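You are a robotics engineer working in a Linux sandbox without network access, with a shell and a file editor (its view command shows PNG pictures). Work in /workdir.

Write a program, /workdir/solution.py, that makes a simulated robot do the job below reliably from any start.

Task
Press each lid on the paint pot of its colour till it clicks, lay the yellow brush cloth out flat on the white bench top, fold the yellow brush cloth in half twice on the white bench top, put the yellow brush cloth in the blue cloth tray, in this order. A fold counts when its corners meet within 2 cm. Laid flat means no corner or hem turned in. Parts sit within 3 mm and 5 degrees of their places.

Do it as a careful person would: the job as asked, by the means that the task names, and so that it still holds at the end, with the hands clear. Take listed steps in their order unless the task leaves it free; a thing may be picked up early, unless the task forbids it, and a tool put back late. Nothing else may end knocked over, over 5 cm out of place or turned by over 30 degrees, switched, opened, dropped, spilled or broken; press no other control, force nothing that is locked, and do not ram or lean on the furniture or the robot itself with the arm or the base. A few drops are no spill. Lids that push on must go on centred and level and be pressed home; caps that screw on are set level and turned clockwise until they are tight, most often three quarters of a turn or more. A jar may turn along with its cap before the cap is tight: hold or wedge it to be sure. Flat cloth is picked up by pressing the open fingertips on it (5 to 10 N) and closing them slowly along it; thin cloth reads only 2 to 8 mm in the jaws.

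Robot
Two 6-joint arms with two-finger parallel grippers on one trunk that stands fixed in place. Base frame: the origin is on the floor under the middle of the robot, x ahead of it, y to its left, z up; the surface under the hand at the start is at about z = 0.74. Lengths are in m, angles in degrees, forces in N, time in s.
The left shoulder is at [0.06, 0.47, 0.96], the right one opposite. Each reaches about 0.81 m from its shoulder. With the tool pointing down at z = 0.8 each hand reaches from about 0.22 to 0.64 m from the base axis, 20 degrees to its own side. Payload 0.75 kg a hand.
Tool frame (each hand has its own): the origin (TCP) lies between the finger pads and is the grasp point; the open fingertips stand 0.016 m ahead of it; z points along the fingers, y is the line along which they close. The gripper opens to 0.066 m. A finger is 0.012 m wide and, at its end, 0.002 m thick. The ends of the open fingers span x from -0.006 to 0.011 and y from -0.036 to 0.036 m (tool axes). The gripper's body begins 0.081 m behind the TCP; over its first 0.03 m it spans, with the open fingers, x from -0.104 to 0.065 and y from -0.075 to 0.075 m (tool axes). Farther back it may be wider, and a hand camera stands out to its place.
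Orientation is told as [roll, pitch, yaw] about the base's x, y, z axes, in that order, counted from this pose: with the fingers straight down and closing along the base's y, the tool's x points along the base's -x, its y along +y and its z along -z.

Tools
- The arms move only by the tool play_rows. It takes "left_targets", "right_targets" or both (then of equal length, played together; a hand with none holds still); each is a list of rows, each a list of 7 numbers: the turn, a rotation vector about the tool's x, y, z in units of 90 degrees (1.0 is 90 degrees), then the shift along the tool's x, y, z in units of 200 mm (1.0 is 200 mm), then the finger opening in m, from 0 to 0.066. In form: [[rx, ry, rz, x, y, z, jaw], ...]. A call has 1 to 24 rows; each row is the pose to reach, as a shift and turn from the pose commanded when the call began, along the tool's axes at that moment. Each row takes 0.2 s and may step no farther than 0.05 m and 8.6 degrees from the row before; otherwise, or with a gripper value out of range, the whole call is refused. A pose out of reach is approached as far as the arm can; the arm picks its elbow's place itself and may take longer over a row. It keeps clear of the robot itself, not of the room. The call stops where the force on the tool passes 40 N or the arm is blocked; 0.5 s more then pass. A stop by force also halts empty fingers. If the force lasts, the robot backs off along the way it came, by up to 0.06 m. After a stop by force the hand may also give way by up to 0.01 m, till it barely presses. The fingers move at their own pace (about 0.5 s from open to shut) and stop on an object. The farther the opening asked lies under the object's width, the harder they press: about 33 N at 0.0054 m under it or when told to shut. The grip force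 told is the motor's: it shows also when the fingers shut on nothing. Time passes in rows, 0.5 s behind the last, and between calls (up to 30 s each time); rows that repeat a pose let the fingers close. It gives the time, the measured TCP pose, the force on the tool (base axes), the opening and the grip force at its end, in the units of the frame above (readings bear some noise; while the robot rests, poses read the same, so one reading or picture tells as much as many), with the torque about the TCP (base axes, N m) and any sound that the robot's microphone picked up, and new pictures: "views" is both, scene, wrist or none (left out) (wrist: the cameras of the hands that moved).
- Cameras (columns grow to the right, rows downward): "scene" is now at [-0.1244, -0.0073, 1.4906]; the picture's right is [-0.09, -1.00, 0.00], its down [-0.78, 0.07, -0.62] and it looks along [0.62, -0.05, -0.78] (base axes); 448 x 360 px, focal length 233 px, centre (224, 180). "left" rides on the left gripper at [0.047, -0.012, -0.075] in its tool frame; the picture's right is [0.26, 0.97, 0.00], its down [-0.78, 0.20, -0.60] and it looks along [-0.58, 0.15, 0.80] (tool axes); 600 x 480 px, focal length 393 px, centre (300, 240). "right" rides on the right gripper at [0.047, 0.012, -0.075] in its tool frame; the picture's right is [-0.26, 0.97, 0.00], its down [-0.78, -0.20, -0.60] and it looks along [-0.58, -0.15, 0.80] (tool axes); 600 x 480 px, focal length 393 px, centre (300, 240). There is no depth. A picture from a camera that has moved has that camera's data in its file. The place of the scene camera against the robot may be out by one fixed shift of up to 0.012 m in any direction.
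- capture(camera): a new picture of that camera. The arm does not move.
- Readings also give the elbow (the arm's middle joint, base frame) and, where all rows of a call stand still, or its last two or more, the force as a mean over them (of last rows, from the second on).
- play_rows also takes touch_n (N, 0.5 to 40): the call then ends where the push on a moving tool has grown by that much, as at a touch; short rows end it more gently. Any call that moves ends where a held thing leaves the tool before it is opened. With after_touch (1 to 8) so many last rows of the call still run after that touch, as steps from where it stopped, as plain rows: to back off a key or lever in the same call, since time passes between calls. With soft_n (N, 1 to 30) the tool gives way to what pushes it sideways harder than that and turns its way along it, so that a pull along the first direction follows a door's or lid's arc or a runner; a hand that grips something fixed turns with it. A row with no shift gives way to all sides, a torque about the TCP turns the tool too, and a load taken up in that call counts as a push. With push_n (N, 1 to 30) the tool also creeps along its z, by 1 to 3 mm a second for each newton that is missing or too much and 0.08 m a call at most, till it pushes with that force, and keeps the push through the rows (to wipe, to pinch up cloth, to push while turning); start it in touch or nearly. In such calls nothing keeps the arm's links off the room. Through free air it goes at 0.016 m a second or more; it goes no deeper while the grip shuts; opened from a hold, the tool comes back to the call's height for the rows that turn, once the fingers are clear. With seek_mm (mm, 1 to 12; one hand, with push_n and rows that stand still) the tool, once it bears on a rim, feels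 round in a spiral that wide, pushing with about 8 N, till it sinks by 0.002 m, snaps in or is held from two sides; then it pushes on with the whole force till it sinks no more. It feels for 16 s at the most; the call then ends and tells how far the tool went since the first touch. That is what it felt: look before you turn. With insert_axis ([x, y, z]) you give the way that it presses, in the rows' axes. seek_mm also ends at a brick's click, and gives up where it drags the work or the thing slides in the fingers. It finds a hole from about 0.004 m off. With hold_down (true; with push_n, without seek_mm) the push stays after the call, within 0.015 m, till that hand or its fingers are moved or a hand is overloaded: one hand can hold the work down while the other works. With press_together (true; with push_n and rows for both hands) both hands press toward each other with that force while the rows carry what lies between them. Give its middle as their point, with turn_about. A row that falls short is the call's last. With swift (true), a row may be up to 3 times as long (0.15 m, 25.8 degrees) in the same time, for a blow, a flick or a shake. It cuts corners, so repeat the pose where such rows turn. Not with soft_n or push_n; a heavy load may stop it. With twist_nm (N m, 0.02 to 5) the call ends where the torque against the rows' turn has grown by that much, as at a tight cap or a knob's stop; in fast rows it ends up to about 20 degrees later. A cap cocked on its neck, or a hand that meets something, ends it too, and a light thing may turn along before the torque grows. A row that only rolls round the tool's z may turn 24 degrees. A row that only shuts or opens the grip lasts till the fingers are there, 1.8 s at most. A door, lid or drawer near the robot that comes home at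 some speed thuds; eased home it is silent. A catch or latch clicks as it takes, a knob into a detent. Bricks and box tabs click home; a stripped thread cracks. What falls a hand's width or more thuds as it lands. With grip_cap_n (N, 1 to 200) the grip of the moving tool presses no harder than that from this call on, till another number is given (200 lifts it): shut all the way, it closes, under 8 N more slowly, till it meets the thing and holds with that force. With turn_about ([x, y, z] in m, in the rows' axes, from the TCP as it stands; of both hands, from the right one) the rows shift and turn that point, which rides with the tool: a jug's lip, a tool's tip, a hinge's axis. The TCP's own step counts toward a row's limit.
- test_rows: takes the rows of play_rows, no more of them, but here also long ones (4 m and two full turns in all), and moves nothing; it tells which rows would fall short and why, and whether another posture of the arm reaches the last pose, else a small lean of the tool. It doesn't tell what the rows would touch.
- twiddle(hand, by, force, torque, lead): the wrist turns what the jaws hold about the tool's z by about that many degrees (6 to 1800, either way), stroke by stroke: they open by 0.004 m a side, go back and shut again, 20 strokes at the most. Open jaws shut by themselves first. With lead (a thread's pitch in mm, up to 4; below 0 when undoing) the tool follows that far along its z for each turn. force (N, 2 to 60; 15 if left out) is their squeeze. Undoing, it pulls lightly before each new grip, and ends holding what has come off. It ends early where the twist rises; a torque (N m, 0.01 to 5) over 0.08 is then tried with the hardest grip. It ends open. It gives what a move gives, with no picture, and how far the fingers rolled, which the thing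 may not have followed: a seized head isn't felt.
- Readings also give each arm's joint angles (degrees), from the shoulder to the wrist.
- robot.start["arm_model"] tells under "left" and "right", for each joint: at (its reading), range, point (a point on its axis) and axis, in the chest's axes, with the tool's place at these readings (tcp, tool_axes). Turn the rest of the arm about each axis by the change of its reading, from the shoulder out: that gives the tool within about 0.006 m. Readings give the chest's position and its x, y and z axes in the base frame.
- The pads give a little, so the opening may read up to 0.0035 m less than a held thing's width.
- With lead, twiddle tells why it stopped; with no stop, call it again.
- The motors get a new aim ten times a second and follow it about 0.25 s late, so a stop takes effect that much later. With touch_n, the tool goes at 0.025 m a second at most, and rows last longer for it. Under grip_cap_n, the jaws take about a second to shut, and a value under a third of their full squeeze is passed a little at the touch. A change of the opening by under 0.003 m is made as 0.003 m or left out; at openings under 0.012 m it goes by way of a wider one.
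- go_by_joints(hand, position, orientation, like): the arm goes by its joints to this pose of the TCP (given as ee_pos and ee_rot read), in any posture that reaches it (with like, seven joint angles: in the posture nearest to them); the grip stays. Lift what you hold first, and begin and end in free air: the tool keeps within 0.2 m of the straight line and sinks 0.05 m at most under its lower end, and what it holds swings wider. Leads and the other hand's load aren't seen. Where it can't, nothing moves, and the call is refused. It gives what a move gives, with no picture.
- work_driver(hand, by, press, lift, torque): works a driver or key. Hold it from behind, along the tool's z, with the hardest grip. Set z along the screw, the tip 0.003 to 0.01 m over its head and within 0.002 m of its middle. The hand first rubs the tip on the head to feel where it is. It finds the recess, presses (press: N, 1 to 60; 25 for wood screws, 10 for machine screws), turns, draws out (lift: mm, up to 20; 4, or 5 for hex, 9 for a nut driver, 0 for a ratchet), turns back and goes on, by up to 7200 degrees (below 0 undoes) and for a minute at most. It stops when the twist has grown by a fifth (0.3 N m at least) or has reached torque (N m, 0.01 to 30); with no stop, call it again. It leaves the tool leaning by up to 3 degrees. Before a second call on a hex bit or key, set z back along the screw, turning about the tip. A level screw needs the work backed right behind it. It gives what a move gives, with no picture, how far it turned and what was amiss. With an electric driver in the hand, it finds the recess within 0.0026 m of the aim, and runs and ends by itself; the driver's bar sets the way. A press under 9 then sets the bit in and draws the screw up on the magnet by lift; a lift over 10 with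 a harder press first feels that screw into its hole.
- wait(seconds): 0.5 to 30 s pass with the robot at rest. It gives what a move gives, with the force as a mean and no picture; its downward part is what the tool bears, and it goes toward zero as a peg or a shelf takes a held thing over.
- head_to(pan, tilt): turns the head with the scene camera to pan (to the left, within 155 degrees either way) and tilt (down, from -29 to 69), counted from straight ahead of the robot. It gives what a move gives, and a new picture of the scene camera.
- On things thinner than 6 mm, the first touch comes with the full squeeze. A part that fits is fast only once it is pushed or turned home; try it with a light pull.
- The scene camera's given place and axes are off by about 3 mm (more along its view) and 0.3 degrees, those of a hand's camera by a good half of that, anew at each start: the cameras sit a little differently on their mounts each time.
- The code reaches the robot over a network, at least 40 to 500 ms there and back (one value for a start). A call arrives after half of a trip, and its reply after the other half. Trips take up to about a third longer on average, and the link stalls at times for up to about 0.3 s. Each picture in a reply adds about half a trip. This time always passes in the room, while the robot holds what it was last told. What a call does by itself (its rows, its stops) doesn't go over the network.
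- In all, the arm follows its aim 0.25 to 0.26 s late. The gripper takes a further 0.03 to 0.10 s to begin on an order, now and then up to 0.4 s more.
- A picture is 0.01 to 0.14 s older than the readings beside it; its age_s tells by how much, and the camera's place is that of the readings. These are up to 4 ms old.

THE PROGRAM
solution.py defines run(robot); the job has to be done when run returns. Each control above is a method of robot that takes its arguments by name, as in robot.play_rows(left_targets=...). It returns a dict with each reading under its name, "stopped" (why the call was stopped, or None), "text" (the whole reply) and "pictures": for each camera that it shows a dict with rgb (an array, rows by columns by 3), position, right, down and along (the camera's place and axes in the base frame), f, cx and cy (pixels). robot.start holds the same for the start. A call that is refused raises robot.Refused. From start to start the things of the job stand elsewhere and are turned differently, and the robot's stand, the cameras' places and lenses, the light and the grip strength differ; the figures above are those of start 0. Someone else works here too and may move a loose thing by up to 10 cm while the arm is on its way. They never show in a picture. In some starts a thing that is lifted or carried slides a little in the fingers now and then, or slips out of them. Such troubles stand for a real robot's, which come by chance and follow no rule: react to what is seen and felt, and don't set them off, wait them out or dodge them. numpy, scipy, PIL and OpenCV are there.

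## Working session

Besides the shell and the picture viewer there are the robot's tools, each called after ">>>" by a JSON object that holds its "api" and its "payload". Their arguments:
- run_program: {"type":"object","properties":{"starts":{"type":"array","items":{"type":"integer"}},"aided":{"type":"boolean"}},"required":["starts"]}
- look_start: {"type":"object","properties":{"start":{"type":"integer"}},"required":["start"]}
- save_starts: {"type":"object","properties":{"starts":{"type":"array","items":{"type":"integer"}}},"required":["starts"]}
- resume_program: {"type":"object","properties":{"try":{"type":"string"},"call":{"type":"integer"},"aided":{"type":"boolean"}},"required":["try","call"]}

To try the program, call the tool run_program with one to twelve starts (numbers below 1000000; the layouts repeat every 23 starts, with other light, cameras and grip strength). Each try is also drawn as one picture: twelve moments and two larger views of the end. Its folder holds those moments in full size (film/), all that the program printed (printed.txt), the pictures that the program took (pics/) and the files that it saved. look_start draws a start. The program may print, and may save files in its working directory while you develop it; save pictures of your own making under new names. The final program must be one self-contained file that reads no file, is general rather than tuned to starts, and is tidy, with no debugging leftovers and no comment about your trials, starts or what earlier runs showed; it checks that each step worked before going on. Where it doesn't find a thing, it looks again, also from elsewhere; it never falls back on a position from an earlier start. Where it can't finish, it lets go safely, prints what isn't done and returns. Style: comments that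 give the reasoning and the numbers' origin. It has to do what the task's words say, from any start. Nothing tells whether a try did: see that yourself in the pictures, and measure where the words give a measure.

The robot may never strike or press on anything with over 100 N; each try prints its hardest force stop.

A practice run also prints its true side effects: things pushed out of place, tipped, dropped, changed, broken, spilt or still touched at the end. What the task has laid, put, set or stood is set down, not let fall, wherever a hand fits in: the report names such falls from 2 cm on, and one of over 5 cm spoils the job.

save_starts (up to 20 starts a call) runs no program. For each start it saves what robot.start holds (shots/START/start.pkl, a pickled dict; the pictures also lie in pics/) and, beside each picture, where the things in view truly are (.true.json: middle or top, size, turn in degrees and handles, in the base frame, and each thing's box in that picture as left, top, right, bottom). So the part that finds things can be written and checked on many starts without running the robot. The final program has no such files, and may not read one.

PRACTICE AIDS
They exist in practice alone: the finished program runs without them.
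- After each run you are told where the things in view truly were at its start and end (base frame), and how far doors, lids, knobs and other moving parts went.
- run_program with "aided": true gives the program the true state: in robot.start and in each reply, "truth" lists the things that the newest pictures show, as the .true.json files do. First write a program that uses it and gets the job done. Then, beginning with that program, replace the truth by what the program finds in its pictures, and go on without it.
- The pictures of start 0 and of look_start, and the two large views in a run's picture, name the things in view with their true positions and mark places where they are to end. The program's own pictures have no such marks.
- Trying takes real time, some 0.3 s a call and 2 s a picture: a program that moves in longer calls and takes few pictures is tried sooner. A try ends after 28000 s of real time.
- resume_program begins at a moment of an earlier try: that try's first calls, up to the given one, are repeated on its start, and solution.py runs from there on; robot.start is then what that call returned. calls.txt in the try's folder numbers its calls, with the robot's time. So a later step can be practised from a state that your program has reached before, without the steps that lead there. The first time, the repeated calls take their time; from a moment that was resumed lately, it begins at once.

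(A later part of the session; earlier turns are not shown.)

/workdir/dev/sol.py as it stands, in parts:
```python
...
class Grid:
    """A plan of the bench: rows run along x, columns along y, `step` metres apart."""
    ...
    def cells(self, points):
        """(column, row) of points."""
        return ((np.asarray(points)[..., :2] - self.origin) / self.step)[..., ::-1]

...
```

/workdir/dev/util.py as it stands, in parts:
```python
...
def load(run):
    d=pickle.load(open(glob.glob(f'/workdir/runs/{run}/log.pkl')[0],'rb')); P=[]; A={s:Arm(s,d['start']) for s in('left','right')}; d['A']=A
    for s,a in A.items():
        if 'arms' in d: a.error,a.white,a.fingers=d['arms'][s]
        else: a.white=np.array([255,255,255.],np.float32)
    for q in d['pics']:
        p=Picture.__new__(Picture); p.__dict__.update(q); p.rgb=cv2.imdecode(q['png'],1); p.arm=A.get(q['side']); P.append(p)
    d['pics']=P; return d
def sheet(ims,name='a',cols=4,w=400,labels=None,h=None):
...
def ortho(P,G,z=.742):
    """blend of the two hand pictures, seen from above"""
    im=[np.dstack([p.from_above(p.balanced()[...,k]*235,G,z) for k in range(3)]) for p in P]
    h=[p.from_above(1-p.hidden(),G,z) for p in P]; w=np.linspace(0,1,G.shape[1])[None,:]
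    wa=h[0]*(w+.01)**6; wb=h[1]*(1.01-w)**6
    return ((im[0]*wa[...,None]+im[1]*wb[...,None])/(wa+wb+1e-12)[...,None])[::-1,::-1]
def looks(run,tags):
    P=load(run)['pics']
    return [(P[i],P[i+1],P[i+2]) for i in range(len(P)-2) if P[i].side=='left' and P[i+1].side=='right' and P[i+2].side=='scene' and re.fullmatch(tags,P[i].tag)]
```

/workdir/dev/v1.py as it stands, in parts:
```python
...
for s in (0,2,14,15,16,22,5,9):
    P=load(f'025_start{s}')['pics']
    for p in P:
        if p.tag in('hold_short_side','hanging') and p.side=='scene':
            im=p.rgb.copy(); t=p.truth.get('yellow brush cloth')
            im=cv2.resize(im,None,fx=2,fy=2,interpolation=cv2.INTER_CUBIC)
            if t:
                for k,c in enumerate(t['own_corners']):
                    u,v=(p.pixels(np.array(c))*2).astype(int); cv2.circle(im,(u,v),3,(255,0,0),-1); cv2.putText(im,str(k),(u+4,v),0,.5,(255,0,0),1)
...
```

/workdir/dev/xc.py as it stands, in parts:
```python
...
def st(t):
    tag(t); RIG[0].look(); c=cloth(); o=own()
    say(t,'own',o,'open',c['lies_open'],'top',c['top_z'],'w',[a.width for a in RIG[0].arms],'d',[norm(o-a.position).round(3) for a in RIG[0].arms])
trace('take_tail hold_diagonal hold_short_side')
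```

View /workdir/dev/a.png

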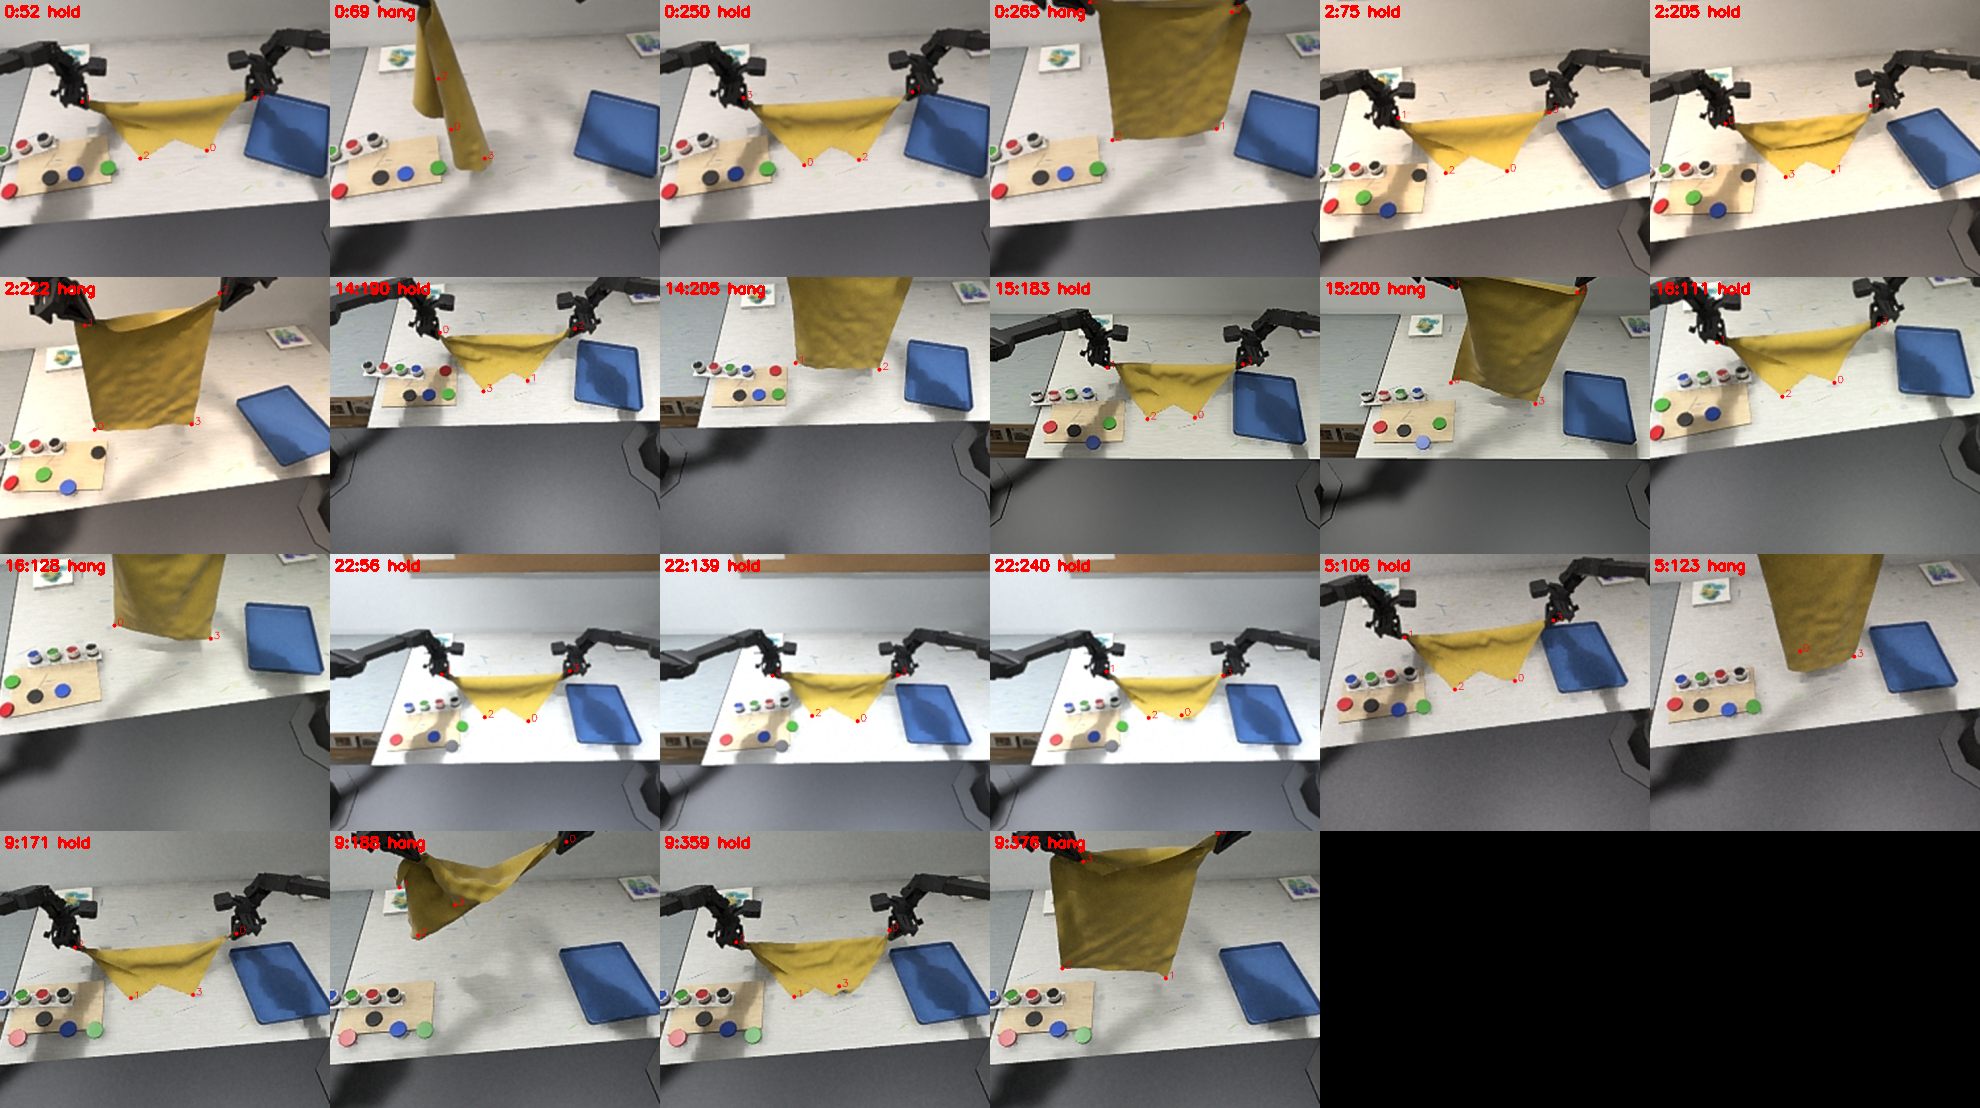

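```bash
cd /workdir/dev; cat > v2.py <<'E'
from util import *
ims=[];lab=[]
for r in [f'025_start{s}' for s in (0,2,14,15,5,9)]:
  L=looks(r,'start|drop')
  for l in L[:2]:
    t=l[2].truth.get('yellow brush cloth'); o=np.array(t['own_corners']); m=np.array(t['centre'])
    G=Grid(m[0]-.17,m[0]+.17,m[1]-.17,m[1]+.17,.0008); im=np.ascontiguousarray(np.clip(ortho(l[:2],G),0,255).astype(np.uint8))
    for k,c in enumerate(o):
        u,v=(np.array(G.shape[::-1])-1-G.cells(c)).astype(int); cv2.circle(im,(u,v),3,(255,0,0),-1); cv2.putText(im,'%d %d'%(k,(c[2]-.74)*1000),(u+4,v),0,.45,(255,0,0),1)
    ims.append(im); lab.append(r[4:]+' '+l[0].tag)
sheet(ims,'a',5,390,lab)
E
python3 v2.py; python3 - <<'E'
import json,glob,numpy as np
np.set_printoptions(suppress=True,linewidth=200)
for s in range(23):
    for f in sorted(glob.glob(f'/workdir/shots/{s}/**/*scene*.true.json',recursive=True))[:1]:
        T=json.load(open(f)); T=T if isinstance(T,list) else T.get('things',T)
        c=[t for t in T if 'brush cloth' in t['name']][0]; o=np.array(c['own_corners']); m=np.array(c['centre'])
        print(s,m,((o-[m[0],m[1],.74])*1000).round().astype(int).tolist())
E
```

```text
0 [ 0.495 -0.048  0.763] [[-78, -81, 1], [-5, -19, 1], [92, 74, 7], [-80, -38, 17]]
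1 [ 0.441 -0.131  0.762] [[-70, -86, 5], [-4, -14, 1], [67, 88, 1], [-89, -41, 13]]
2 [ 0.47  -0.113  0.763] [[-84, -81, 2], [2, -28, 1], [87, 60, 1], [-94, 4, 10]]
3 [ 0.498 -0.055  0.763] [[-66, -93, 2], [17, -13, 1], [66, 88, 1], [-56, -19, 41]]
4 [ 0.457 -0.088  0.762] [[-80, -82, 5], [17, -16, 1], [75, 79, 1], [-62, -15, 21]]
5 [ 0.437 -0.137  0.761] [[-77, -80, 9], [22, -22, 1], [68, 76, 1], [-97, -17, 6]]
6 [ 0.481 -0.093  0.763] [[-100, -64, 10], [11, -11, 1], [47, 76, 1], [-103, -7, 1]]
7 [ 0.489 -0.066  0.762] [[-74, -87, 7], [16, -34, 1], [83, 75, 1], [-87, -53, 8]]
8 [ 0.486 -0.096  0.758] [[-75, -92, 1], [1, -24, 1], [83, 32, 1], [-88, -26, 7]]
9 [ 0.452 -0.032  0.764] [[-84, -74, 1], [-1, -13, 1], [68, 90, 1], [-102, -23, 1]]
10 [ 0.456 -0.068  0.763] [[-80, -80, 1], [13, -22, 1], [75, 60, 1], [-104, -3, 1]]
11 [ 0.457 -0.088  0.762] [[-80, -82, 5], [17, -16, 1], [75, 79, 1], [-62, -15, 21]]
12 [ 0.444 -0.067  0.758] [[-85, -76, 1], [-11, -18, 1], [61, 88, 1], [-135, 29, 1]]
13 [ 0.457 -0.088  0.762] [[-80, -82, 5], [17, -16, 1], [75, 79, 1], [-62, -15, 21]]
14 [ 0.505 -0.092  0.765] [[-63, -88, 4], [12, -10, 1], [55, 71, 1], [-85, 35, 1]]
15 [ 0.457 -0.088  0.762] [[-80, -82, 5], [17, -16, 1], [75, 79, 1], [-62, -15, 21]]
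16 [ 0.457 -0.088  0.762] [[-80, -82, 5], [17, -16, 1], [75, 79, 1], [-62, -15, 21]]
17 [ 0.457 -0.088  0.762] [[-80, -82, 5], [17, -16, 1], [75, 79, 1], [-62, -15, 21]]
18 [ 0.477 -0.059  0.762] [[-76, -78, 10], [7, -21, 1], [119, 62, 4], [-102, -16, 34]]
19 [ 0.457 -0.088  0.762] [[-80, -82, 5], [17, -16, 1], [75, 79, 1], [-62, -15, 21]]
20 [ 0.465 -0.072  0.763] [[-77, -77, 4], [12, -16, 1], [71, 62, 1], [-99, 6, 1]]
21 [ 0.424 -0.041  0.767] [[-73, -76, 1], [9, -11, 1], [55, 93, 1], [-67, -49, 5]]
22 [ 0.457 -0.088  0.762] [[-80, -82, 5], [17, -16, 1], [75, 79, 1], [-62, -15, 21]]
```

View /workdir/dev/a.png

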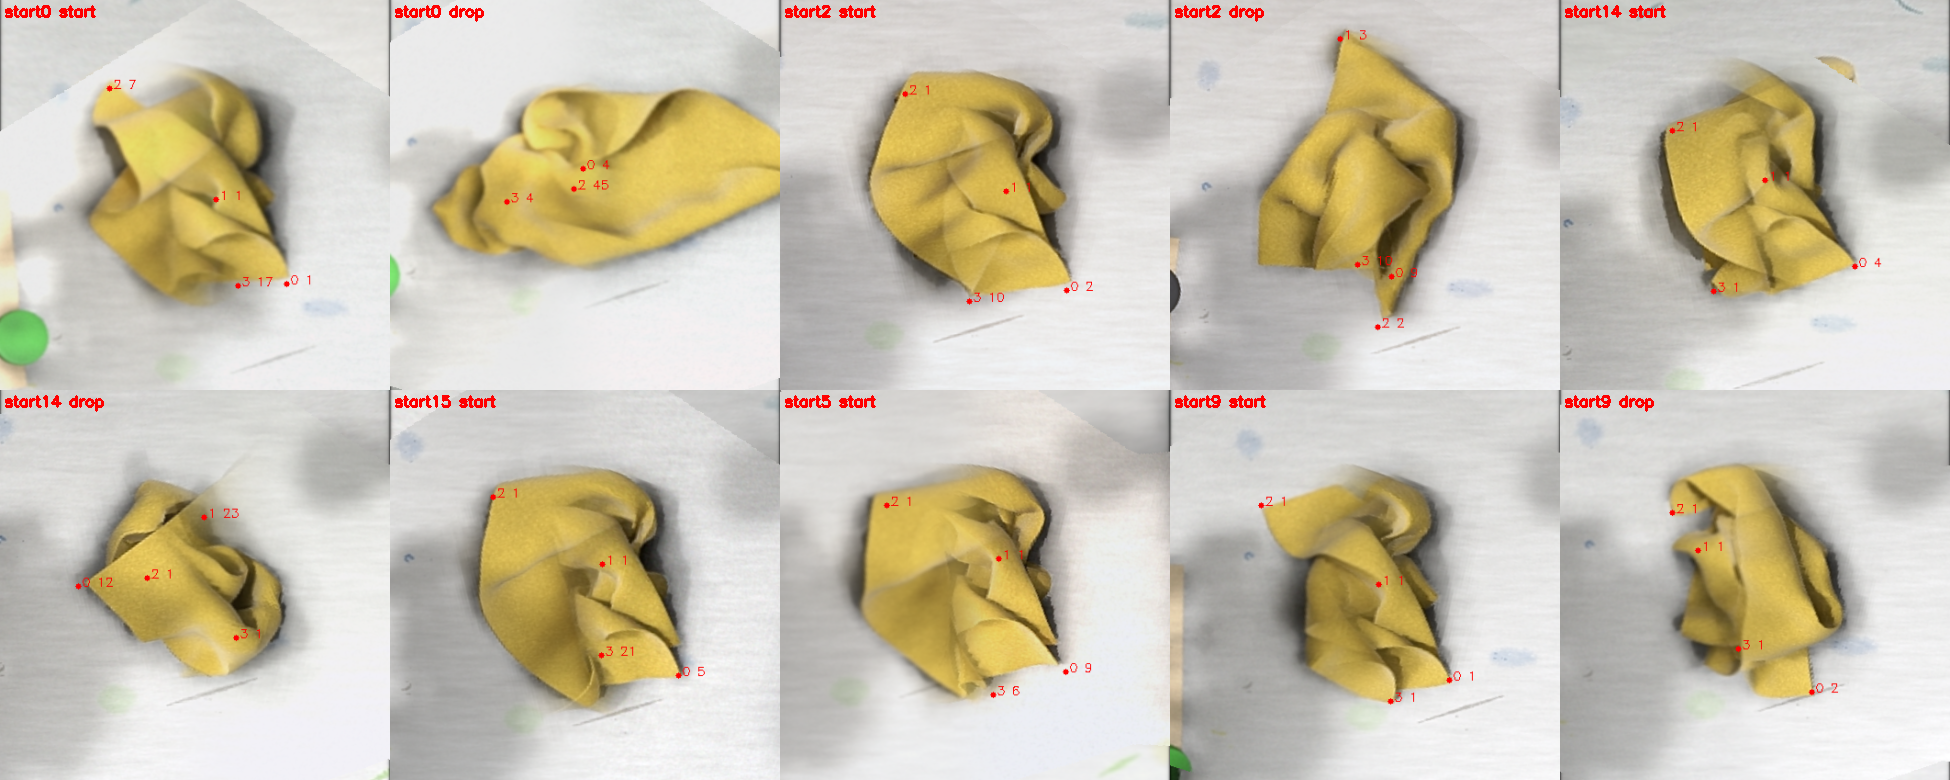

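```bash
cd /workdir/dev; cat > v3.py <<'E'
from util import *
import sys
ims=[];lab=[]
for r,tags in [a.split(':') for a in sys.argv[1:]]:
  for l in looks(r,tags):
    t=l[2].truth.get('yellow brush cloth'); o=np.array(t['own_corners']); m=np.array(t['centre'])
    h=.24 if t['lies_open']>.6 else .18
    G=Grid(m[0]-h,m[0]+h,m[1]-h,m[1]+h,h/200); im=np.ascontiguousarray(np.clip(ortho(l[:2],G),0,255).astype(np.uint8))
    for k,c in enumerate(o):
        u,v=(np.array(G.shape[::-1])-1-G.cells(c)).astype(int); cv2.circle(im,(u,v),3,(255,0,0),-1); cv2.putText(im,'%d %d'%(k,(c[2]-.74)*1000),(u+4,v+10*(k%2)),0,.45,(255,0,0),1)
    ims.append(im); lab.append(r+' '+l[0].tag+' %d'%l[0].n)
sheet(ims,'a',5,390,lab)
E
grep -h "##" ../runs/024_start2/log.txt | awk '{print $NF}' | tr '\n' ' '; python3 v3.py 025_start5:'iron|pre|fold1|between' 024_start2:'f.*|tray.*' 024_start0:'f.*'  024_start14:'f.*' 024_start15:'f.*' 024_start16:'f.*' 024_start22:'f.*' 024_start5:'f.*' 024_start9:'f.*'
```

```text
start unfold unfold relay1 iron hung fold1 hung fold2 hung tray 
```

View /workdir/dev/a.png

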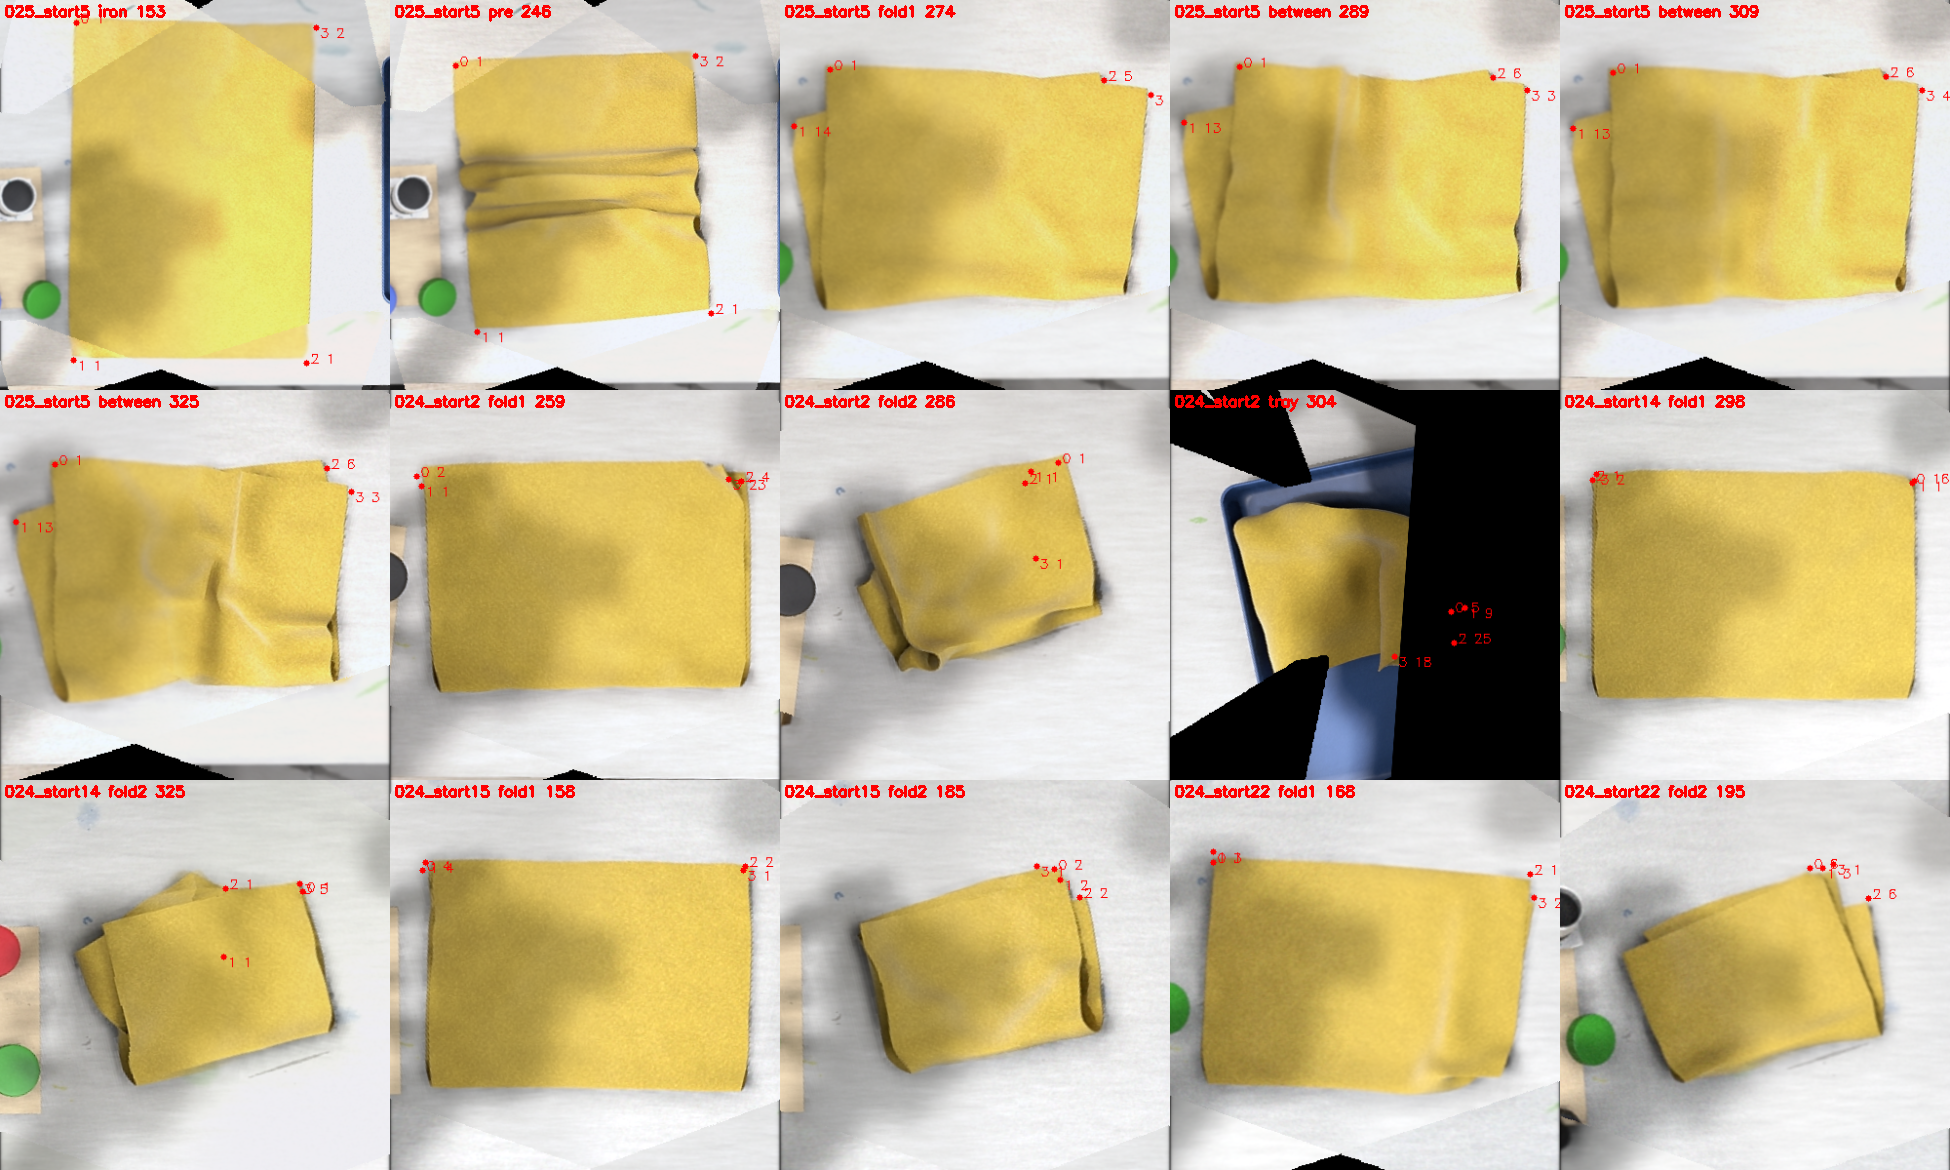

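```bash
cd /workdir; ls runs | tr '\n' ' '; echo; grep -l resumed runs/*/log.txt | while read f; do echo $f; grep -m1 -A2 resumed $f | cut -c1-250; done; cat dev/mkstate.py; grep -E "OUT" runs/024_start{15,22,2,14}/log.txt | cut -c1-150; head -5 runs/024_start15/calls.txt
```

```text
003_start15 004_start1 005_start1 005_start14 005_start5 006_start1 006_start14 006_start8 007_start1 007_start5 008_start5 008_start6 009_start1 009_start5 010_start5 011_start0 011_start10 011_start13 011_start14 011_start15 011_start16 011_start2 011_start20 011_start21 011_start22 011_start3 011_start8 012_start0 012_start15 012_start2 012_start22 012_start3 012_start8 013_start15 014_start0 014_start15 014_start2 014_start22 014_start8 015_start0 015_start15 015_start2 015_start8 016_start0 016_start15 016_start2 017_start0 018_start0 019_start0 019_start14 019_start15 019_start16 019_start2 019_start22 020_start16 020_start2 020_start22 021_start0 021_start14 021_start15 021_start2 021_start22 021_start8 022_start0 022_start14 022_start15 022_start2 022_start22 023_start0 023_start14 023_start15 023_start2 023_start22 024_start0 024_start14 024_start15 024_start16 024_start2 024_start22 024_start5 024_start9 025_start0 025_start14 025_start15 025_start16 025_start2 025_start22 025_start5 025_start9 
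runs/010_start5/log.txt
[203 304/2] resumed 009_start5 200
[204 304/3] ## red
[212 316/13] shut tip [0.4275 0.2096 0.7788] F [ 0.08  0.02 -0.17] w 0.0448 lid [0.425, 0.208, 0.781] 0 [0.775, 0.786] strip [0.424, 0.238, 0.766] 0
runs/017_start0/log.txt
[59 110/2] resumed 016_start0 58
[59 110/2] ## res
[60 110/3] res own [[ 0.405 -0.274  1.094] [ 0.449 -0.092  0.975] [ 0.405  0.169  1.069] [ 0.446 -0.134  0.84 ]] open 0.19 top 1.098 w [0.0016, 0.0011] d [[0.413 0.242 0.04  0.344], [0.051 0.183 0.426 0.244]]
# mkstate.py run:call ... -> dev/state.py
import sys,pickle,zlib,base64
S=[]
for a in sys.argv[1:]:
    run,n=a.split(':'); n=int(n); d=pickle.load(open(f'/workdir/runs/{run}/log.pkl','rb')); n0=d.get('n0',0)
    r=[c[2] for c in d['calls'][:n-n0] if 'left_ee_pos' in c[2]][-1]
    st={k:v for k,v in d['start'].items() if k not in('text','truth')}
    S.append(dict(run=run,n=n,t=r['t'],pos=list(r['left_ee_pos'])+list(r['right_ee_pos']),start=st,arms=d['arms'],state=d.get('states',{}).get(n)))
open('/workdir/dev/state.py','w').write('STATES=%r\n'%base64.b85encode(zlib.compress(pickle.dumps(S))))
runs/024_start15/log.txt:[10 9/9] OUT start open 0.24 area 0.235 size [206. 168.] yaw 10 clean 0100 d [117. 111. 167.  71. 224.  81.] top 0.809
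runs/024_start15/log.txt:[88 189/443] OUT unfold open 0.91 area 0.969 size [415. 303.] yaw -2 clean 1110 d [414. 257. 305. 296. 394. 496.] top 0.772
runs/024_start15/log.txt:[108 232/521] OUT relay0 open 0.98 area 1.005 size [414. 300.] yaw 1 clean 0011 d [405. 296. 411. 276. 505. 492.] top 0.757
runs/024_start15/log.txt:[136 289/574] OUT iron open 1 area 1.045 size [418. 304.] yaw 0 clean 1111 d [412. 291. 415. 294. 507. 507.] top 0.747
runs/024_start15/log.txt:[160 332/656] OUT fold1 open 0.51 area 0.531 size [211. 301.] yaw -1 clean 1111 d [  8. 295.   5. 296. 298. 293.] top 0.755
runs/024_start15/log.txt:[187 419/844] OUT fold2 open 0.27 area 0.265 size [161. 213.] yaw 13 clean 1110 d [12. 24. 49. 16. 35. 25.] top 0.766
runs/024_start15/log.txt:[198 431/858] OUT drop open 0.27 area 0.265 size [161. 214.] yaw 13 clean 1110 d [12. 24. 49. 16. 35. 25.] top 0.766
runs/024_start15/log.txt:[268 577/1180] OUT drop open 0.18 area 0.163 size [162. 165.] yaw 15 clean 0000 d [128. 133. 124.  76. 102.  84.] top 0.823
runs/024_start15/log.txt:[344 740/1545] OUT unfold open 0.87 area 0.918 size [385. 335.] yaw 2 clean 1100 d [288. 276. 363. 292. 462. 395.] top 0.775
runs/024_start22/log.txt:[10 9/10] OUT start open 0.24 area 0.232 size [203. 167.] yaw 10 clean 0100 d [117. 111. 167.  71. 224.  81.] top 0.809
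runs/024_start22/log.txt:[96 212/449] OUT unfold open 0.87 area 0.911 size [370. 320.] yaw 2 clean 1101 d [299. 241. 319. 296. 408. 408.] top 0.763
runs/024_start22/log.txt:[117 259/520] OUT relay0 open 0.97 area 1.003 size [409. 304.] yaw -2 clean 0111 d [406. 289. 382. 294. 499. 480.] top 0.758
runs/024_start22/log.txt:[146 318/572] OUT iron open 0.99 area 1.045 size [420. 300.] yaw 0 clean 1111 d [413. 292. 415. 296. 507. 508.] top 0.747
runs/024_start22/log.txt:[170 361/644] OUT fold1 open 0.5 area 0.503 size [210. 300.] yaw -3 clean 1011 d [ 10. 293.  21. 298. 292. 299.] top 0.77
runs/024_start22/log.txt:[197 427/801] OUT fold2 open 0.28 area 0.275 size [160. 234.] yaw 13 clean 0100 d [11. 51. 46. 22. 61. 11.] top 0.766
runs/024_start22/log.txt:[208 440/811] OUT drop open 0.28 area 0.273 size [160. 233.] yaw 12 clean 1100 d [11. 51. 46. 22. 61. 11.] top 0.766
runs/024_start22/log.txt:[249 518/1000] OUT drop open 0.22 area 0.188 size [237. 143.] yaw 29 clean 0011 d [ 12. 190. 200.  35. 202.  33.] top 0.794
runs/024_start22/log.txt:[289 604/1209] OUT drop open 0.18 area 0.151 size [204. 139.] yaw -19 clean 1000 d [ 73. 137.  54. 108.  89. 128.] top 0.794
runs/024_start22/log.txt:[336 698/1403] OUT drop open 0.4 area 0.394 size [187. 385.] yaw -30 clean 0000 d [218. 189. 155. 209.  99. 336.] top 0.788
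runs/024_start2/log.txt:[10 10/10] OUT start open 0.23 area 0.221 size [197. 172.] yaw 3 clean 0000 d [101. 122. 190.  86. 222. 102.] top 0.809
runs/024_start2/log.txt:[102 214/504] OUT unfold open 0.64 area 0.681 size [408. 313.] yaw -6 clean 0100 d [319. 237. 313. 160. 254. 456.] top 0.779
runs/024_start2/log.txt:[180 385/892] OUT unfold open 0.97 area 1.013 size [416. 320.] yaw 0 clean 1101 d [399. 293. 402. 277. 502. 480.] top 0.764
runs/024_start2/log.txt:[201 435/981] OUT relay1 open 1 area 1.024 size [417. 310.] yaw -1 clean 1011 d [415. 254. 359. 285. 448. 490.] top 0.762
runs/024_start2/log.txt:[236 510/1061] OUT iron open 1 area 1.055 size [432. 309.] yaw 3 clean 1111 d [415. 290. 406. 286. 510. 492.] top 0.762
runs/024_start2/log.txt:[261 562/1180] OUT fold1 open 0.5 area 0.523 size [212. 302.] yaw 1 clean 1111 d [ 10. 295.  22. 289. 299. 285.] top 0.763
runs/024_start2/log.txt:[288 620/1285] OUT fold2 open 0.27 area 0.264 size [158. 220.] yaw 16 clean 0101 d [26. 13. 70. 90. 36. 80.] top 0.785
runs/024_start2/log.txt:[306 667/1404] OUT tray [13. 37. 57. 68. 34. 80.]
runs/024_start14/log.txt:[10 11/11] OUT start open 0.2 area 0.179 size [185. 143.] yaw 14 clean 0110 d [108.  92. 145. 125. 198. 107.] top 0.817
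runs/024_start14/log.txt:[102 219/573] OUT unfold open 0.8 area 0.841 size [354. 322.] yaw 7 clean 1100 d [291. 263. 257. 291. 391. 387.] top 0.766
runs/024_start14/log.txt:[121 267/648] OUT relay2 open 0.99 area 1.032 size [420. 306.] yaw -2 clean 1110 d [407. 291. 410. 290. 507. 496.] top 0.748
runs/024_start14/log.txt:[142 319/739] OUT relay3 open 0.93 area 0.963 size [405. 303.] yaw -2 clean 0110 d [384. 290. 398. 265. 472. 486.] top 0.764
runs/024_start14/log.txt:[228 524/1275] OUT unfold open 0.87 area 0.906 size [369. 332.] yaw -5 clean 1100 d [324. 294. 316. 291. 431. 435.] top 0.763
runs/024_start14/log.txt:[248 574/1363] OUT relay0 open 0.88 area 0.919 size [378. 307.] yaw -2 clean 0111 d [312. 297. 352. 288. 451. 433.] top 0.766
runs/024_start14/log.txt:[276 636/1428] OUT iron open 1 area 1.045 size [422. 308.] yaw 2 clean 1111 d [405. 295. 414. 288. 498. 507.] top 0.755
runs/024_start14/log.txt:[300 695/1544] OUT fold1 open 0.5 area 0.531 size [210. 300.] yaw 0 clean 1111 d [ 15. 297.   6. 291. 295. 293.] top 0.756
runs/024_start14/log.txt:[327 766/1715] OUT fold2 open 0.28 area 0.272 size [175. 222.] yaw 15 clean 0101 d [94. 63. 69.  8. 71. 98.] top 0.776
runs/024_start14/log.txt:[347 814/1821] OUT tray [212.  87. 342.  78. 299. 256.]
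1 1.4 s go_by_joints
2 3.5 s go_by_joints
3 3.6 s capture
4 4.9 s play_rows
5 6.4 s go_by_joints
```

```bash
cd /workdir; cd dev; python3 - <<'E'
import pickle,numpy as np
for r,a,b in(('016_start0',54,60),('017_start0',0,3),('017_start0',0,99),('018_start0',0,4)):
    try: d=pickle.load(open(f'/workdir/runs/{r}/log.pkl','rb'))
    except Exception as e: print(r,e); continue
    for k,(n,kw,o) in enumerate(d['calls']):
        if a<=k<=b and o.get('truth'):
            c=[t for t in o['truth'] if 'brush cloth' in t['name']]
            if c and (b<90 or k<14): print(r,k+1+d.get('n0',0),o.get('t'),c[0]['own_corners'])
E
ls ../runs/018_start0; head -5 ../runs/018_start0/log.txt | cut -c1-200; cat ../runs/018_start0/printed.txt | tail -3; tail -3 ../runs/018_start0/calls.txt
```

```text
016_start0 55 108.2 [[0.404, -0.279, 1.052], [0.418, 0.007, 0.823], [0.405, 0.171, 1.065], [0.39, -0.189, 0.935]]
016_start0 56 None [[0.404, -0.279, 1.052], [0.414, 0.007, 0.824], [0.405, 0.171, 1.065], [0.388, -0.189, 0.935]]
016_start0 57 None [[0.404, -0.279, 1.052], [0.417, 0.007, 0.824], [0.405, 0.171, 1.065], [0.389, -0.19, 0.935]]
016_start0 58 None [[0.404, -0.279, 1.052], [0.415, 0.007, 0.824], [0.405, 0.171, 1.065], [0.388, -0.189, 0.935]]
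017_start0 60 None [[0.405, -0.274, 1.094], [0.449, -0.092, 0.975], [0.405, 0.169, 1.069], [0.446, -0.134, 0.84]]
017_start0 61 111.9 [[0.409, -0.29, 1.094], [0.446, 0.025, 0.852], [0.405, 0.171, 1.075], [0.43, -0.141, 0.846]]
017_start0 62 None [[0.41, -0.291, 1.094], [0.42, 0.019, 0.857], [0.405, 0.171, 1.075], [0.423, -0.141, 0.846]]
017_start0 63 114.3 [[0.413, -0.282, 1.099], [0.443, 0.028, 0.847], [0.409, 0.168, 1.071], [0.45, -0.147, 0.85]]
017_start0 60 None [[0.405, -0.274, 1.094], [0.449, -0.092, 0.975], [0.405, 0.169, 1.069], [0.446, -0.134, 0.84]]
017_start0 61 111.9 [[0.409, -0.29, 1.094], [0.446, 0.025, 0.852], [0.405, 0.171, 1.075], [0.43, -0.141, 0.846]]
017_start0 62 None [[0.41, -0.291, 1.094], [0.42, 0.019, 0.857], [0.405, 0.171, 1.075], [0.423, -0.141, 0.846]]
017_start0 63 114.3 [[0.413, -0.282, 1.099], [0.443, 0.028, 0.847], [0.409, 0.168, 1.071], [0.45, -0.147, 0.85]]
017_start0 64 116.1 [[0.413, -0.282, 1.099], [0.429, 0.025, 0.848], [0.409, 0.168, 1.071], [0.427, -0.147, 0.845]]
017_start0 65 None [[0.413, -0.282, 1.099], [0.433, 0.025, 0.847], [0.409, 0.168, 1.071], [0.426, -0.147, 0.845]]
017_start0 66 120.7 [[0.513, -0.277, 0.878], [0.392, 0.025, 0.741], [0.506, 0.165, 0.854], [0.371, -0.132, 0.741]]
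017_start0 67 None [[0.513, -0.277, 0.878], [0.392, 0.025, 0.741], [0.506, 0.165, 0.854], [0.371, -0.132, 0.741]]
017_start0 68 123.3 [[0.501, -0.291, 0.76], [0.392, 0.031, 0.741], [0.507, 0.165, 0.854], [0.373, -0.127, 0.741]]
017_start0 69 125.1 [[0.501, -0.291, 0.76], [0.392, 0.031, 0.741], [0.507, 0.165, 0.854], [0.373, -0.127, 0.741]]
017_start0 70 128.5 [[0.501, -0.291, 0.76], [0.392, 0.031, 0.741], [0.507, 0.164, 0.854], [0.373, -0.127, 0.741]]
017_start0 71 None [[0.501, -0.291, 0.76], [0.392, 0.031, 0.741], [0.507, 0.164, 0.854], [0.373, -0.127, 0.741]]
017_start0 72 None [[0.501, -0.291, 0.76], [0.392, 0.031, 0.741], [0.507, 0.164, 0.854], [0.373, -0.127, 0.741]]
017_start0 73 132.2 [[0.499, -0.285, 0.761], [0.394, 0.036, 0.741], [0.51, 0.174, 0.844], [0.374, -0.122, 0.741]]
calls.txt
film
film.png
log.pkl
log.txt
pics
printed.txt
solution.py
[0 0/0] cached start0
[6 12/6] ## hand
[10 17/9] ## hand
[14 21/11] ## hand
[18 26/14] ## hand
21 30.7 s play_rows
22 32.1 s wait
23 32.4 s capture
```

```bash
cd /workdir; sed -n 95,131p src/20_calib.py; cat src/30_round.py
```

```text
def learn_camera(arm, pictures):
    """The fingers are what stays dark in all pictures; white is the bench where it isn't burnt out."""
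    arm.fingers = grow(np.percentile([picture.balanced().max(2) for picture in pictures], 75, axis=0) < 0.5, 5)
    pixels = np.concatenate([picture.rgb[::4, ::4].reshape(-1, 3) for picture in pictures]).astype(np.float32)
    pixels = pixels[(pixels.min(1) > 110) & (pixels.max(1) < 250)]
    arm.white = 255 * np.median(pixels / pixels.max(1, keepdims=True), axis=0)


def park(rig, arm):
    """Take an empty hand up and back to its own side, out of the way of the other and of the cameras."""
    rig.rise(arm, 0.9)
    rig.swing(arm, [0.32, 0.42 * arm.sign, 1.02], tool_axes())


def calibrate(rig):
    pictures = []
    for arm in rig.arms:
        rig.swing(arm, [0.32, 0.42 * arm.sign, 1.02], tool_axes())
    # If the bench shows too little (glare), look again from poses a little to the side.
    for aside in (0.0, 0.03, -0.03):
        for arm in rig.arms:
            for (x, y, z), yaw, tilt in CALIBRATION_POSES:
                position = np.array([x - abs(aside), arm.sign * (y + aside), z])
                axes = tool_axes(arm.sign * (yaw + 400 * aside), tilt, arm.outward(position))
                try:
                    rig.swing(arm, position, axes)
                except Setback:
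                    continue
                rig.wait()
                pictures.append(rig.look(arm))
            park(rig, arm)
        if fit_errors(rig.arms, pictures) < 0.0015:
            for arm in rig.arms:
                learn_camera(arm, [picture for picture in pictures if picture.arm is arm])
            return pictures
    raise Setback("the hand cameras don't show enough of the bench to tell where the hands are")


# ---------------------------------------------------------------- seeing lids and pots

COLOURS = ("red", "green", "blue", "black")
LID_HEIGHT = 0.011
LID_SINK = 0.0035   # a lid's top stands this high over the rim once it is home
LID_LEVEL, RIM_LEVEL = 0.758, 0.782   # usual heights of a loose lid's top and of a pot's rim
# What shows of each as edges: radius of the top circle; radius and depth of a second circle,
# and whether that shows on the near side (a lid's foot) or on the far side (the paint).
LID = (0.0229, 0.0229, 0.0102, 1)
POT = (0.0183, 0.0183, 0.0062, -1)
GOOD_FIT = 0.57   # a true lid or pot scores 0.65 to 0.9, anything else 0.5 at most


class Round:
    """A lid or a pot's mouth: the middle of its top, and its upward axis."""

    def __init__(self, shape, top, axis=UP):
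        self.shape, self.top, self.axis = shape, np.asarray(top, float), unit(axis)
        self.score = 0.0    # share of its edges that were found in the pictures

    @property
    def tilt(self):
        return np.degrees(np.arccos(min(self.axis[2], 1.0)))

    def changed(self, change):
        """Shifted by change[:3] and tipped by change[3:] about its middle."""
        half = self.shape[2] / 2
        axis = unit(self.axis + [change[3], change[4], 0])
        return Round(self.shape, self.top + change[:3] + half * (axis - self.axis), axis)

    def spokes(self, count=48):
        first = unit(np.cross([0, 1, 0], self.axis))
        angles = np.linspace(0, 2 * np.pi, count, endpoint=False)[:, None]
        return np.cos(angles) * first + np.sin(angles) * np.cross(self.axis, first)

    def edges(self, wider=0.0):
        top_radius, low_radius, depth, _ = self.shape
        spokes = self.spokes()
        return np.vstack([self.top + (top_radius + wider) * spokes,
                          self.top - depth * self.axis + (low_radius + wider) * spokes])

    def shown(self, picture):
        """Which of the edge points the picture can show."""
        spokes, points = self.spokes(), self.edges()
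        facing = (spokes * unit(picture.position - points[len(spokes):])).sum(1) * self.shape[3]
        pixels = picture.pixels(points)
        inside = np.all((pixels > 3) & (pixels < np.array(picture.rgb.shape[1::-1]) - 4), axis=1)
        return np.r_[np.ones(len(spokes), bool), facing > 0.08] & inside & (sample(picture.hidden(), pixels) < 0.5)

    def may_be(self, colour, pictures):
        """False if its face clearly has another colour; glare may leave it with none."""
        face = self.top - (self.shape is POT) * self.shape[2] * self.axis + 0.011 * self.spokes()
        seen = [sample(picture.balanced(), picture.pixels(face)) for picture in pictures]
        hues = colour_scores(np.array(seen))[..., :3].mean((0, 1))
        return hues.max() < 0.25 or COLOURS[hues.argmax()] == colour


def sample(image, pixels):
    """An image's values between its pixels."""
    flat = np.asarray(pixels, np.float32).reshape(-1, pixels.shape[-2], 2).clip(-9, 9999)
    values = cv2.remap(image, flat, None, cv2.INTER_LINEAR, borderMode=cv2.BORDER_REPLICATE)
    return values.reshape(pixels.shape[:-1] + image.shape[2:])


def colour_scores(colours):
    """For balanced colours, how much they look red, green, blue and black (0 to 1). The lead
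    of a channel over the other two is 0.5 or more on paint, and under 0.2 on wood and cloth."""
    most = colours.max(-1, keepdims=True)
    lead = (colours - np.maximum(np.roll(colours, 1, -1), np.roll(colours, 2, -1))) / (most + 0.08)
    grey = 1 - ((most - colours.min(-1, keepdims=True)) / (most + 0.08) / 0.35).clip(0, 1)
    return np.concatenate([((lead - 0.15) / 0.2).clip(0, 1), ((0.7 - most) / 0.35).clip(0, 1) * grey ** 0.5], -1)


def edge_profiles(thing, picture, reach, bias):
    """Edge strength (0 to 1) along the outward normal of each edge point, `reach` pixels either way."""
    pixels = picture.pixels(thing.edges())
    rings = pixels.reshape(2, -1, 2)
    along = (np.roll(rings, -1, 1) - np.roll(rings, 1, 1)).reshape(-1, 2)
    normals = unit(along[:, ::-1] * [-1, 1])
    offsets = np.arange(-reach, reach + 0.1, 0.5)
    # Averaging along the edge quiets the grain and the lids' ribs.
    values = sum(sample(picture.smooth(), pixels[:, None] + (offsets[:, None] + bias) * normals[:, None]
                        + share * along[:, None]) for share in (-0.15, 0, 0.15)) / 3
    slope = norm(np.gradient(values, 0.5, axis=1)) / (values.mean((1, 2))[:, None] + 25)
    return pixels, normals, offsets, slope / (slope + 0.05)


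def fit_round(guess, pictures, spread):
    """Move `guess` onto the edges in the pictures. `spread` is how far its middle (x, y, z)
    and the lean of its axis (x, y) may be off. Blur and overexposure shrink what is dark by up
    to two pixels, so each picture has such a bias as one more unknown."""
    change = np.zeros(5 + len(pictures))
    prior = np.diag(1 / np.square(list(spread) + [0.4] * len(pictures)))
    for window in (0.003, 0.002, 0.0015, 0.001, 0.0007, 0.0005, 0.0005):
        thing = guess.changed(change)
        moved = [guess.changed(change[:5] + 1e-4 * step).edges() for step in np.eye(5)]
        slopes, misses, scores = [], [], []
        for index, picture in enumerate(pictures):
            shown = thing.shown(picture)
            sigma = max(window * picture.focal / norm(thing.top - picture.position), 1.2)
            pixels, normals, offsets, strength = edge_profiles(thing, picture, np.ceil(2 * sigma), change[5 + index])
            peaks = (strength >= np.roll(strength, 1, 1)) & (strength > np.roll(strength, -1, 1))
            peaks[:, [0, -1]] = False
            worth = (strength * peaks * np.exp(-0.5 * (offsets / sigma) ** 2))[shown]
            slope = np.zeros((len(pixels), len(change)))
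            slope[:, :5] = np.array([((picture.pixels(m) - pixels) * normals).sum(1) for m in moved]).T / 1e-4
            slope[:, 5 + index] = 1
            slopes.append(slope[shown])
            misses.append(offsets[worth.argmax(1)])
            scores.append(worth.max(1))
        if sum(map(len, scores)) < 30:
            return Round(guess.shape, guess.top, guess.axis)
        slopes, misses, scores = map(np.concatenate, (slopes, misses, scores))
        weighted = slopes.T * scores ** 2
        change = change + np.linalg.solve(weighted @ slopes + prior, weighted @ misses - prior @ change)
    thing = guess.changed(change)
    thing.score = scores.mean()
    return thing


def centre_round(guess, pictures, reach, heights=(0,)):
    """Shift `guess` by `reach` at most, and up by one of `heights`, to where it has the most edge under it."""
    steps = np.arange(-reach, reach + 1e-4, 0.001 if reach <= 0.005 else 0.002)
    shifts = np.array(list(itertools.product(steps, steps, heights)))
    total = np.zeros(len(shifts))
    for picture in pictures:
        shown = guess.shown(picture)
        if shown.any():
            inner, outer = (sample(picture.smooth(), picture.pixels(guess.edges(w)[shown] + shifts[:, None]))
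                            for w in (-0.0017, 0.001))
            step = norm(np.log((outer + 25) / (inner + 25)))
            total += (step / (step + 0.5)).sum(1)
    return guess.changed([*shifts[total.argmax()], 0, 0])


def find_round(guess, pictures, reach=0.012, heights=(0,)):
    """The best fit near `guess`, tried also level and leaning 17 degrees each way: a lid or the
    strip may rest on the edge of the board."""
    guess = centre_round(guess, pictures, reach, heights)
    leans = [np.zeros(3)] + [UP + 0.3 * heading(angle) - guess.axis for angle in range(0, 360, 60)]
    fits = [fit_round(centre_round(guess.changed([0, 0, 0, *lean[:2]]), pictures, 0.003), pictures,
                      [0.01, 0.01, 0.004, 0.2, 0.2]) for lean in leans + [UP - guess.axis] * int(guess.tilt > 5)]
    return max(fits, key=lambda fit: fit.score)


LID_GRID = Grid(0.18, 0.72, -0.2, 0.6, 0.002)
# Fingertips (x, y) and the way the camera looks: each place is seen from several sides,
# since glare can turn a lid white from one of them.
SURVEY = [((0.33, 0.54), -90), ((0.47, 0.50), -90), ((0.26, 0.34), 10), ((0.25, 0.14), -10),
          ((0.32, 0.03), 90), ((0.44, 0.07), 90)]


def survey(rig, arm, aside=0.0):
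    """Find all lids and open pots: ({colour: lid}, {colour: pot})."""
    pictures = []
    rig.rise(arm, 0.9)
    for (x, y), yaw in SURVEY:
        try:
            rig.swing(arm, [x + abs(aside), y + aside, 0.98], tool_axes(yaw))
        except Setback:
            continue
        rig.wait()
        pictures.append(rig.look(arm))
    return lids_and_pots(pictures)


def lids_and_pots(pictures):
    level = (LID_LEVEL + RIM_LEVEL - POT[2]) / 2
    rays = [unit(LID_GRID.everywhere(level) - picture.position) for picture in pictures]
    seen = np.array([(picture.from_above(1 - picture.hidden(), LID_GRID, level) > 0.99) & (ray[..., 2] < -0.55)
                     for picture, ray in zip(pictures, rays)])[..., None]
    scores = [colour_scores(picture.from_above(picture.balanced(), LID_GRID, level)) for picture in pictures]
    shares = (scores * seen).sum(0) / (seen.sum(0) + 0.3)
    lids, pots = {}, {}
    for index, colour in enumerate(COLOURS):
        # Spots of that colour about a lid wide; each is then tried as a lid and as a pot.
        # Black comes last, for shadows and glare make false spots of it.
        spots = blur(shares[..., index], 4) - blur(shares[..., index], 16)
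        peaks = np.argwhere((spots == ndimage.maximum_filter(spots, 21)) & (spots > 0.09))
        for cell in sorted(peaks, key=lambda cell: -spots[tuple(cell)])[:10]:
            guesses = [Round(shape, LID_GRID.points(cell[::-1], z)) for shape, z in ((LID, LID_LEVEL), (POT, RIM_LEVEL))]
            views = sorted((picture for picture in pictures if guesses[0].shown(picture).sum() > 40),
                           key=lambda picture: norm(picture.position - guesses[0].top))[:3]
            if not views or (colour in lids and colour in pots):
                continue
            fit = max((find_round(guess, views, 0.02, (-0.008, -0.004, 0, 0.004)) for guess in guesses),
                      key=lambda fit: fit.score)
            known = any(norm((fit.top - other.top)[:2]) < 0.025 for other in [*lids.values(), *pots.values()])
            if fit.score > GOOD_FIT and not known and fit.may_be(colour, views):
                (lids if fit.shape is LID else pots).setdefault(colour, fit)
    return lids, pots
```

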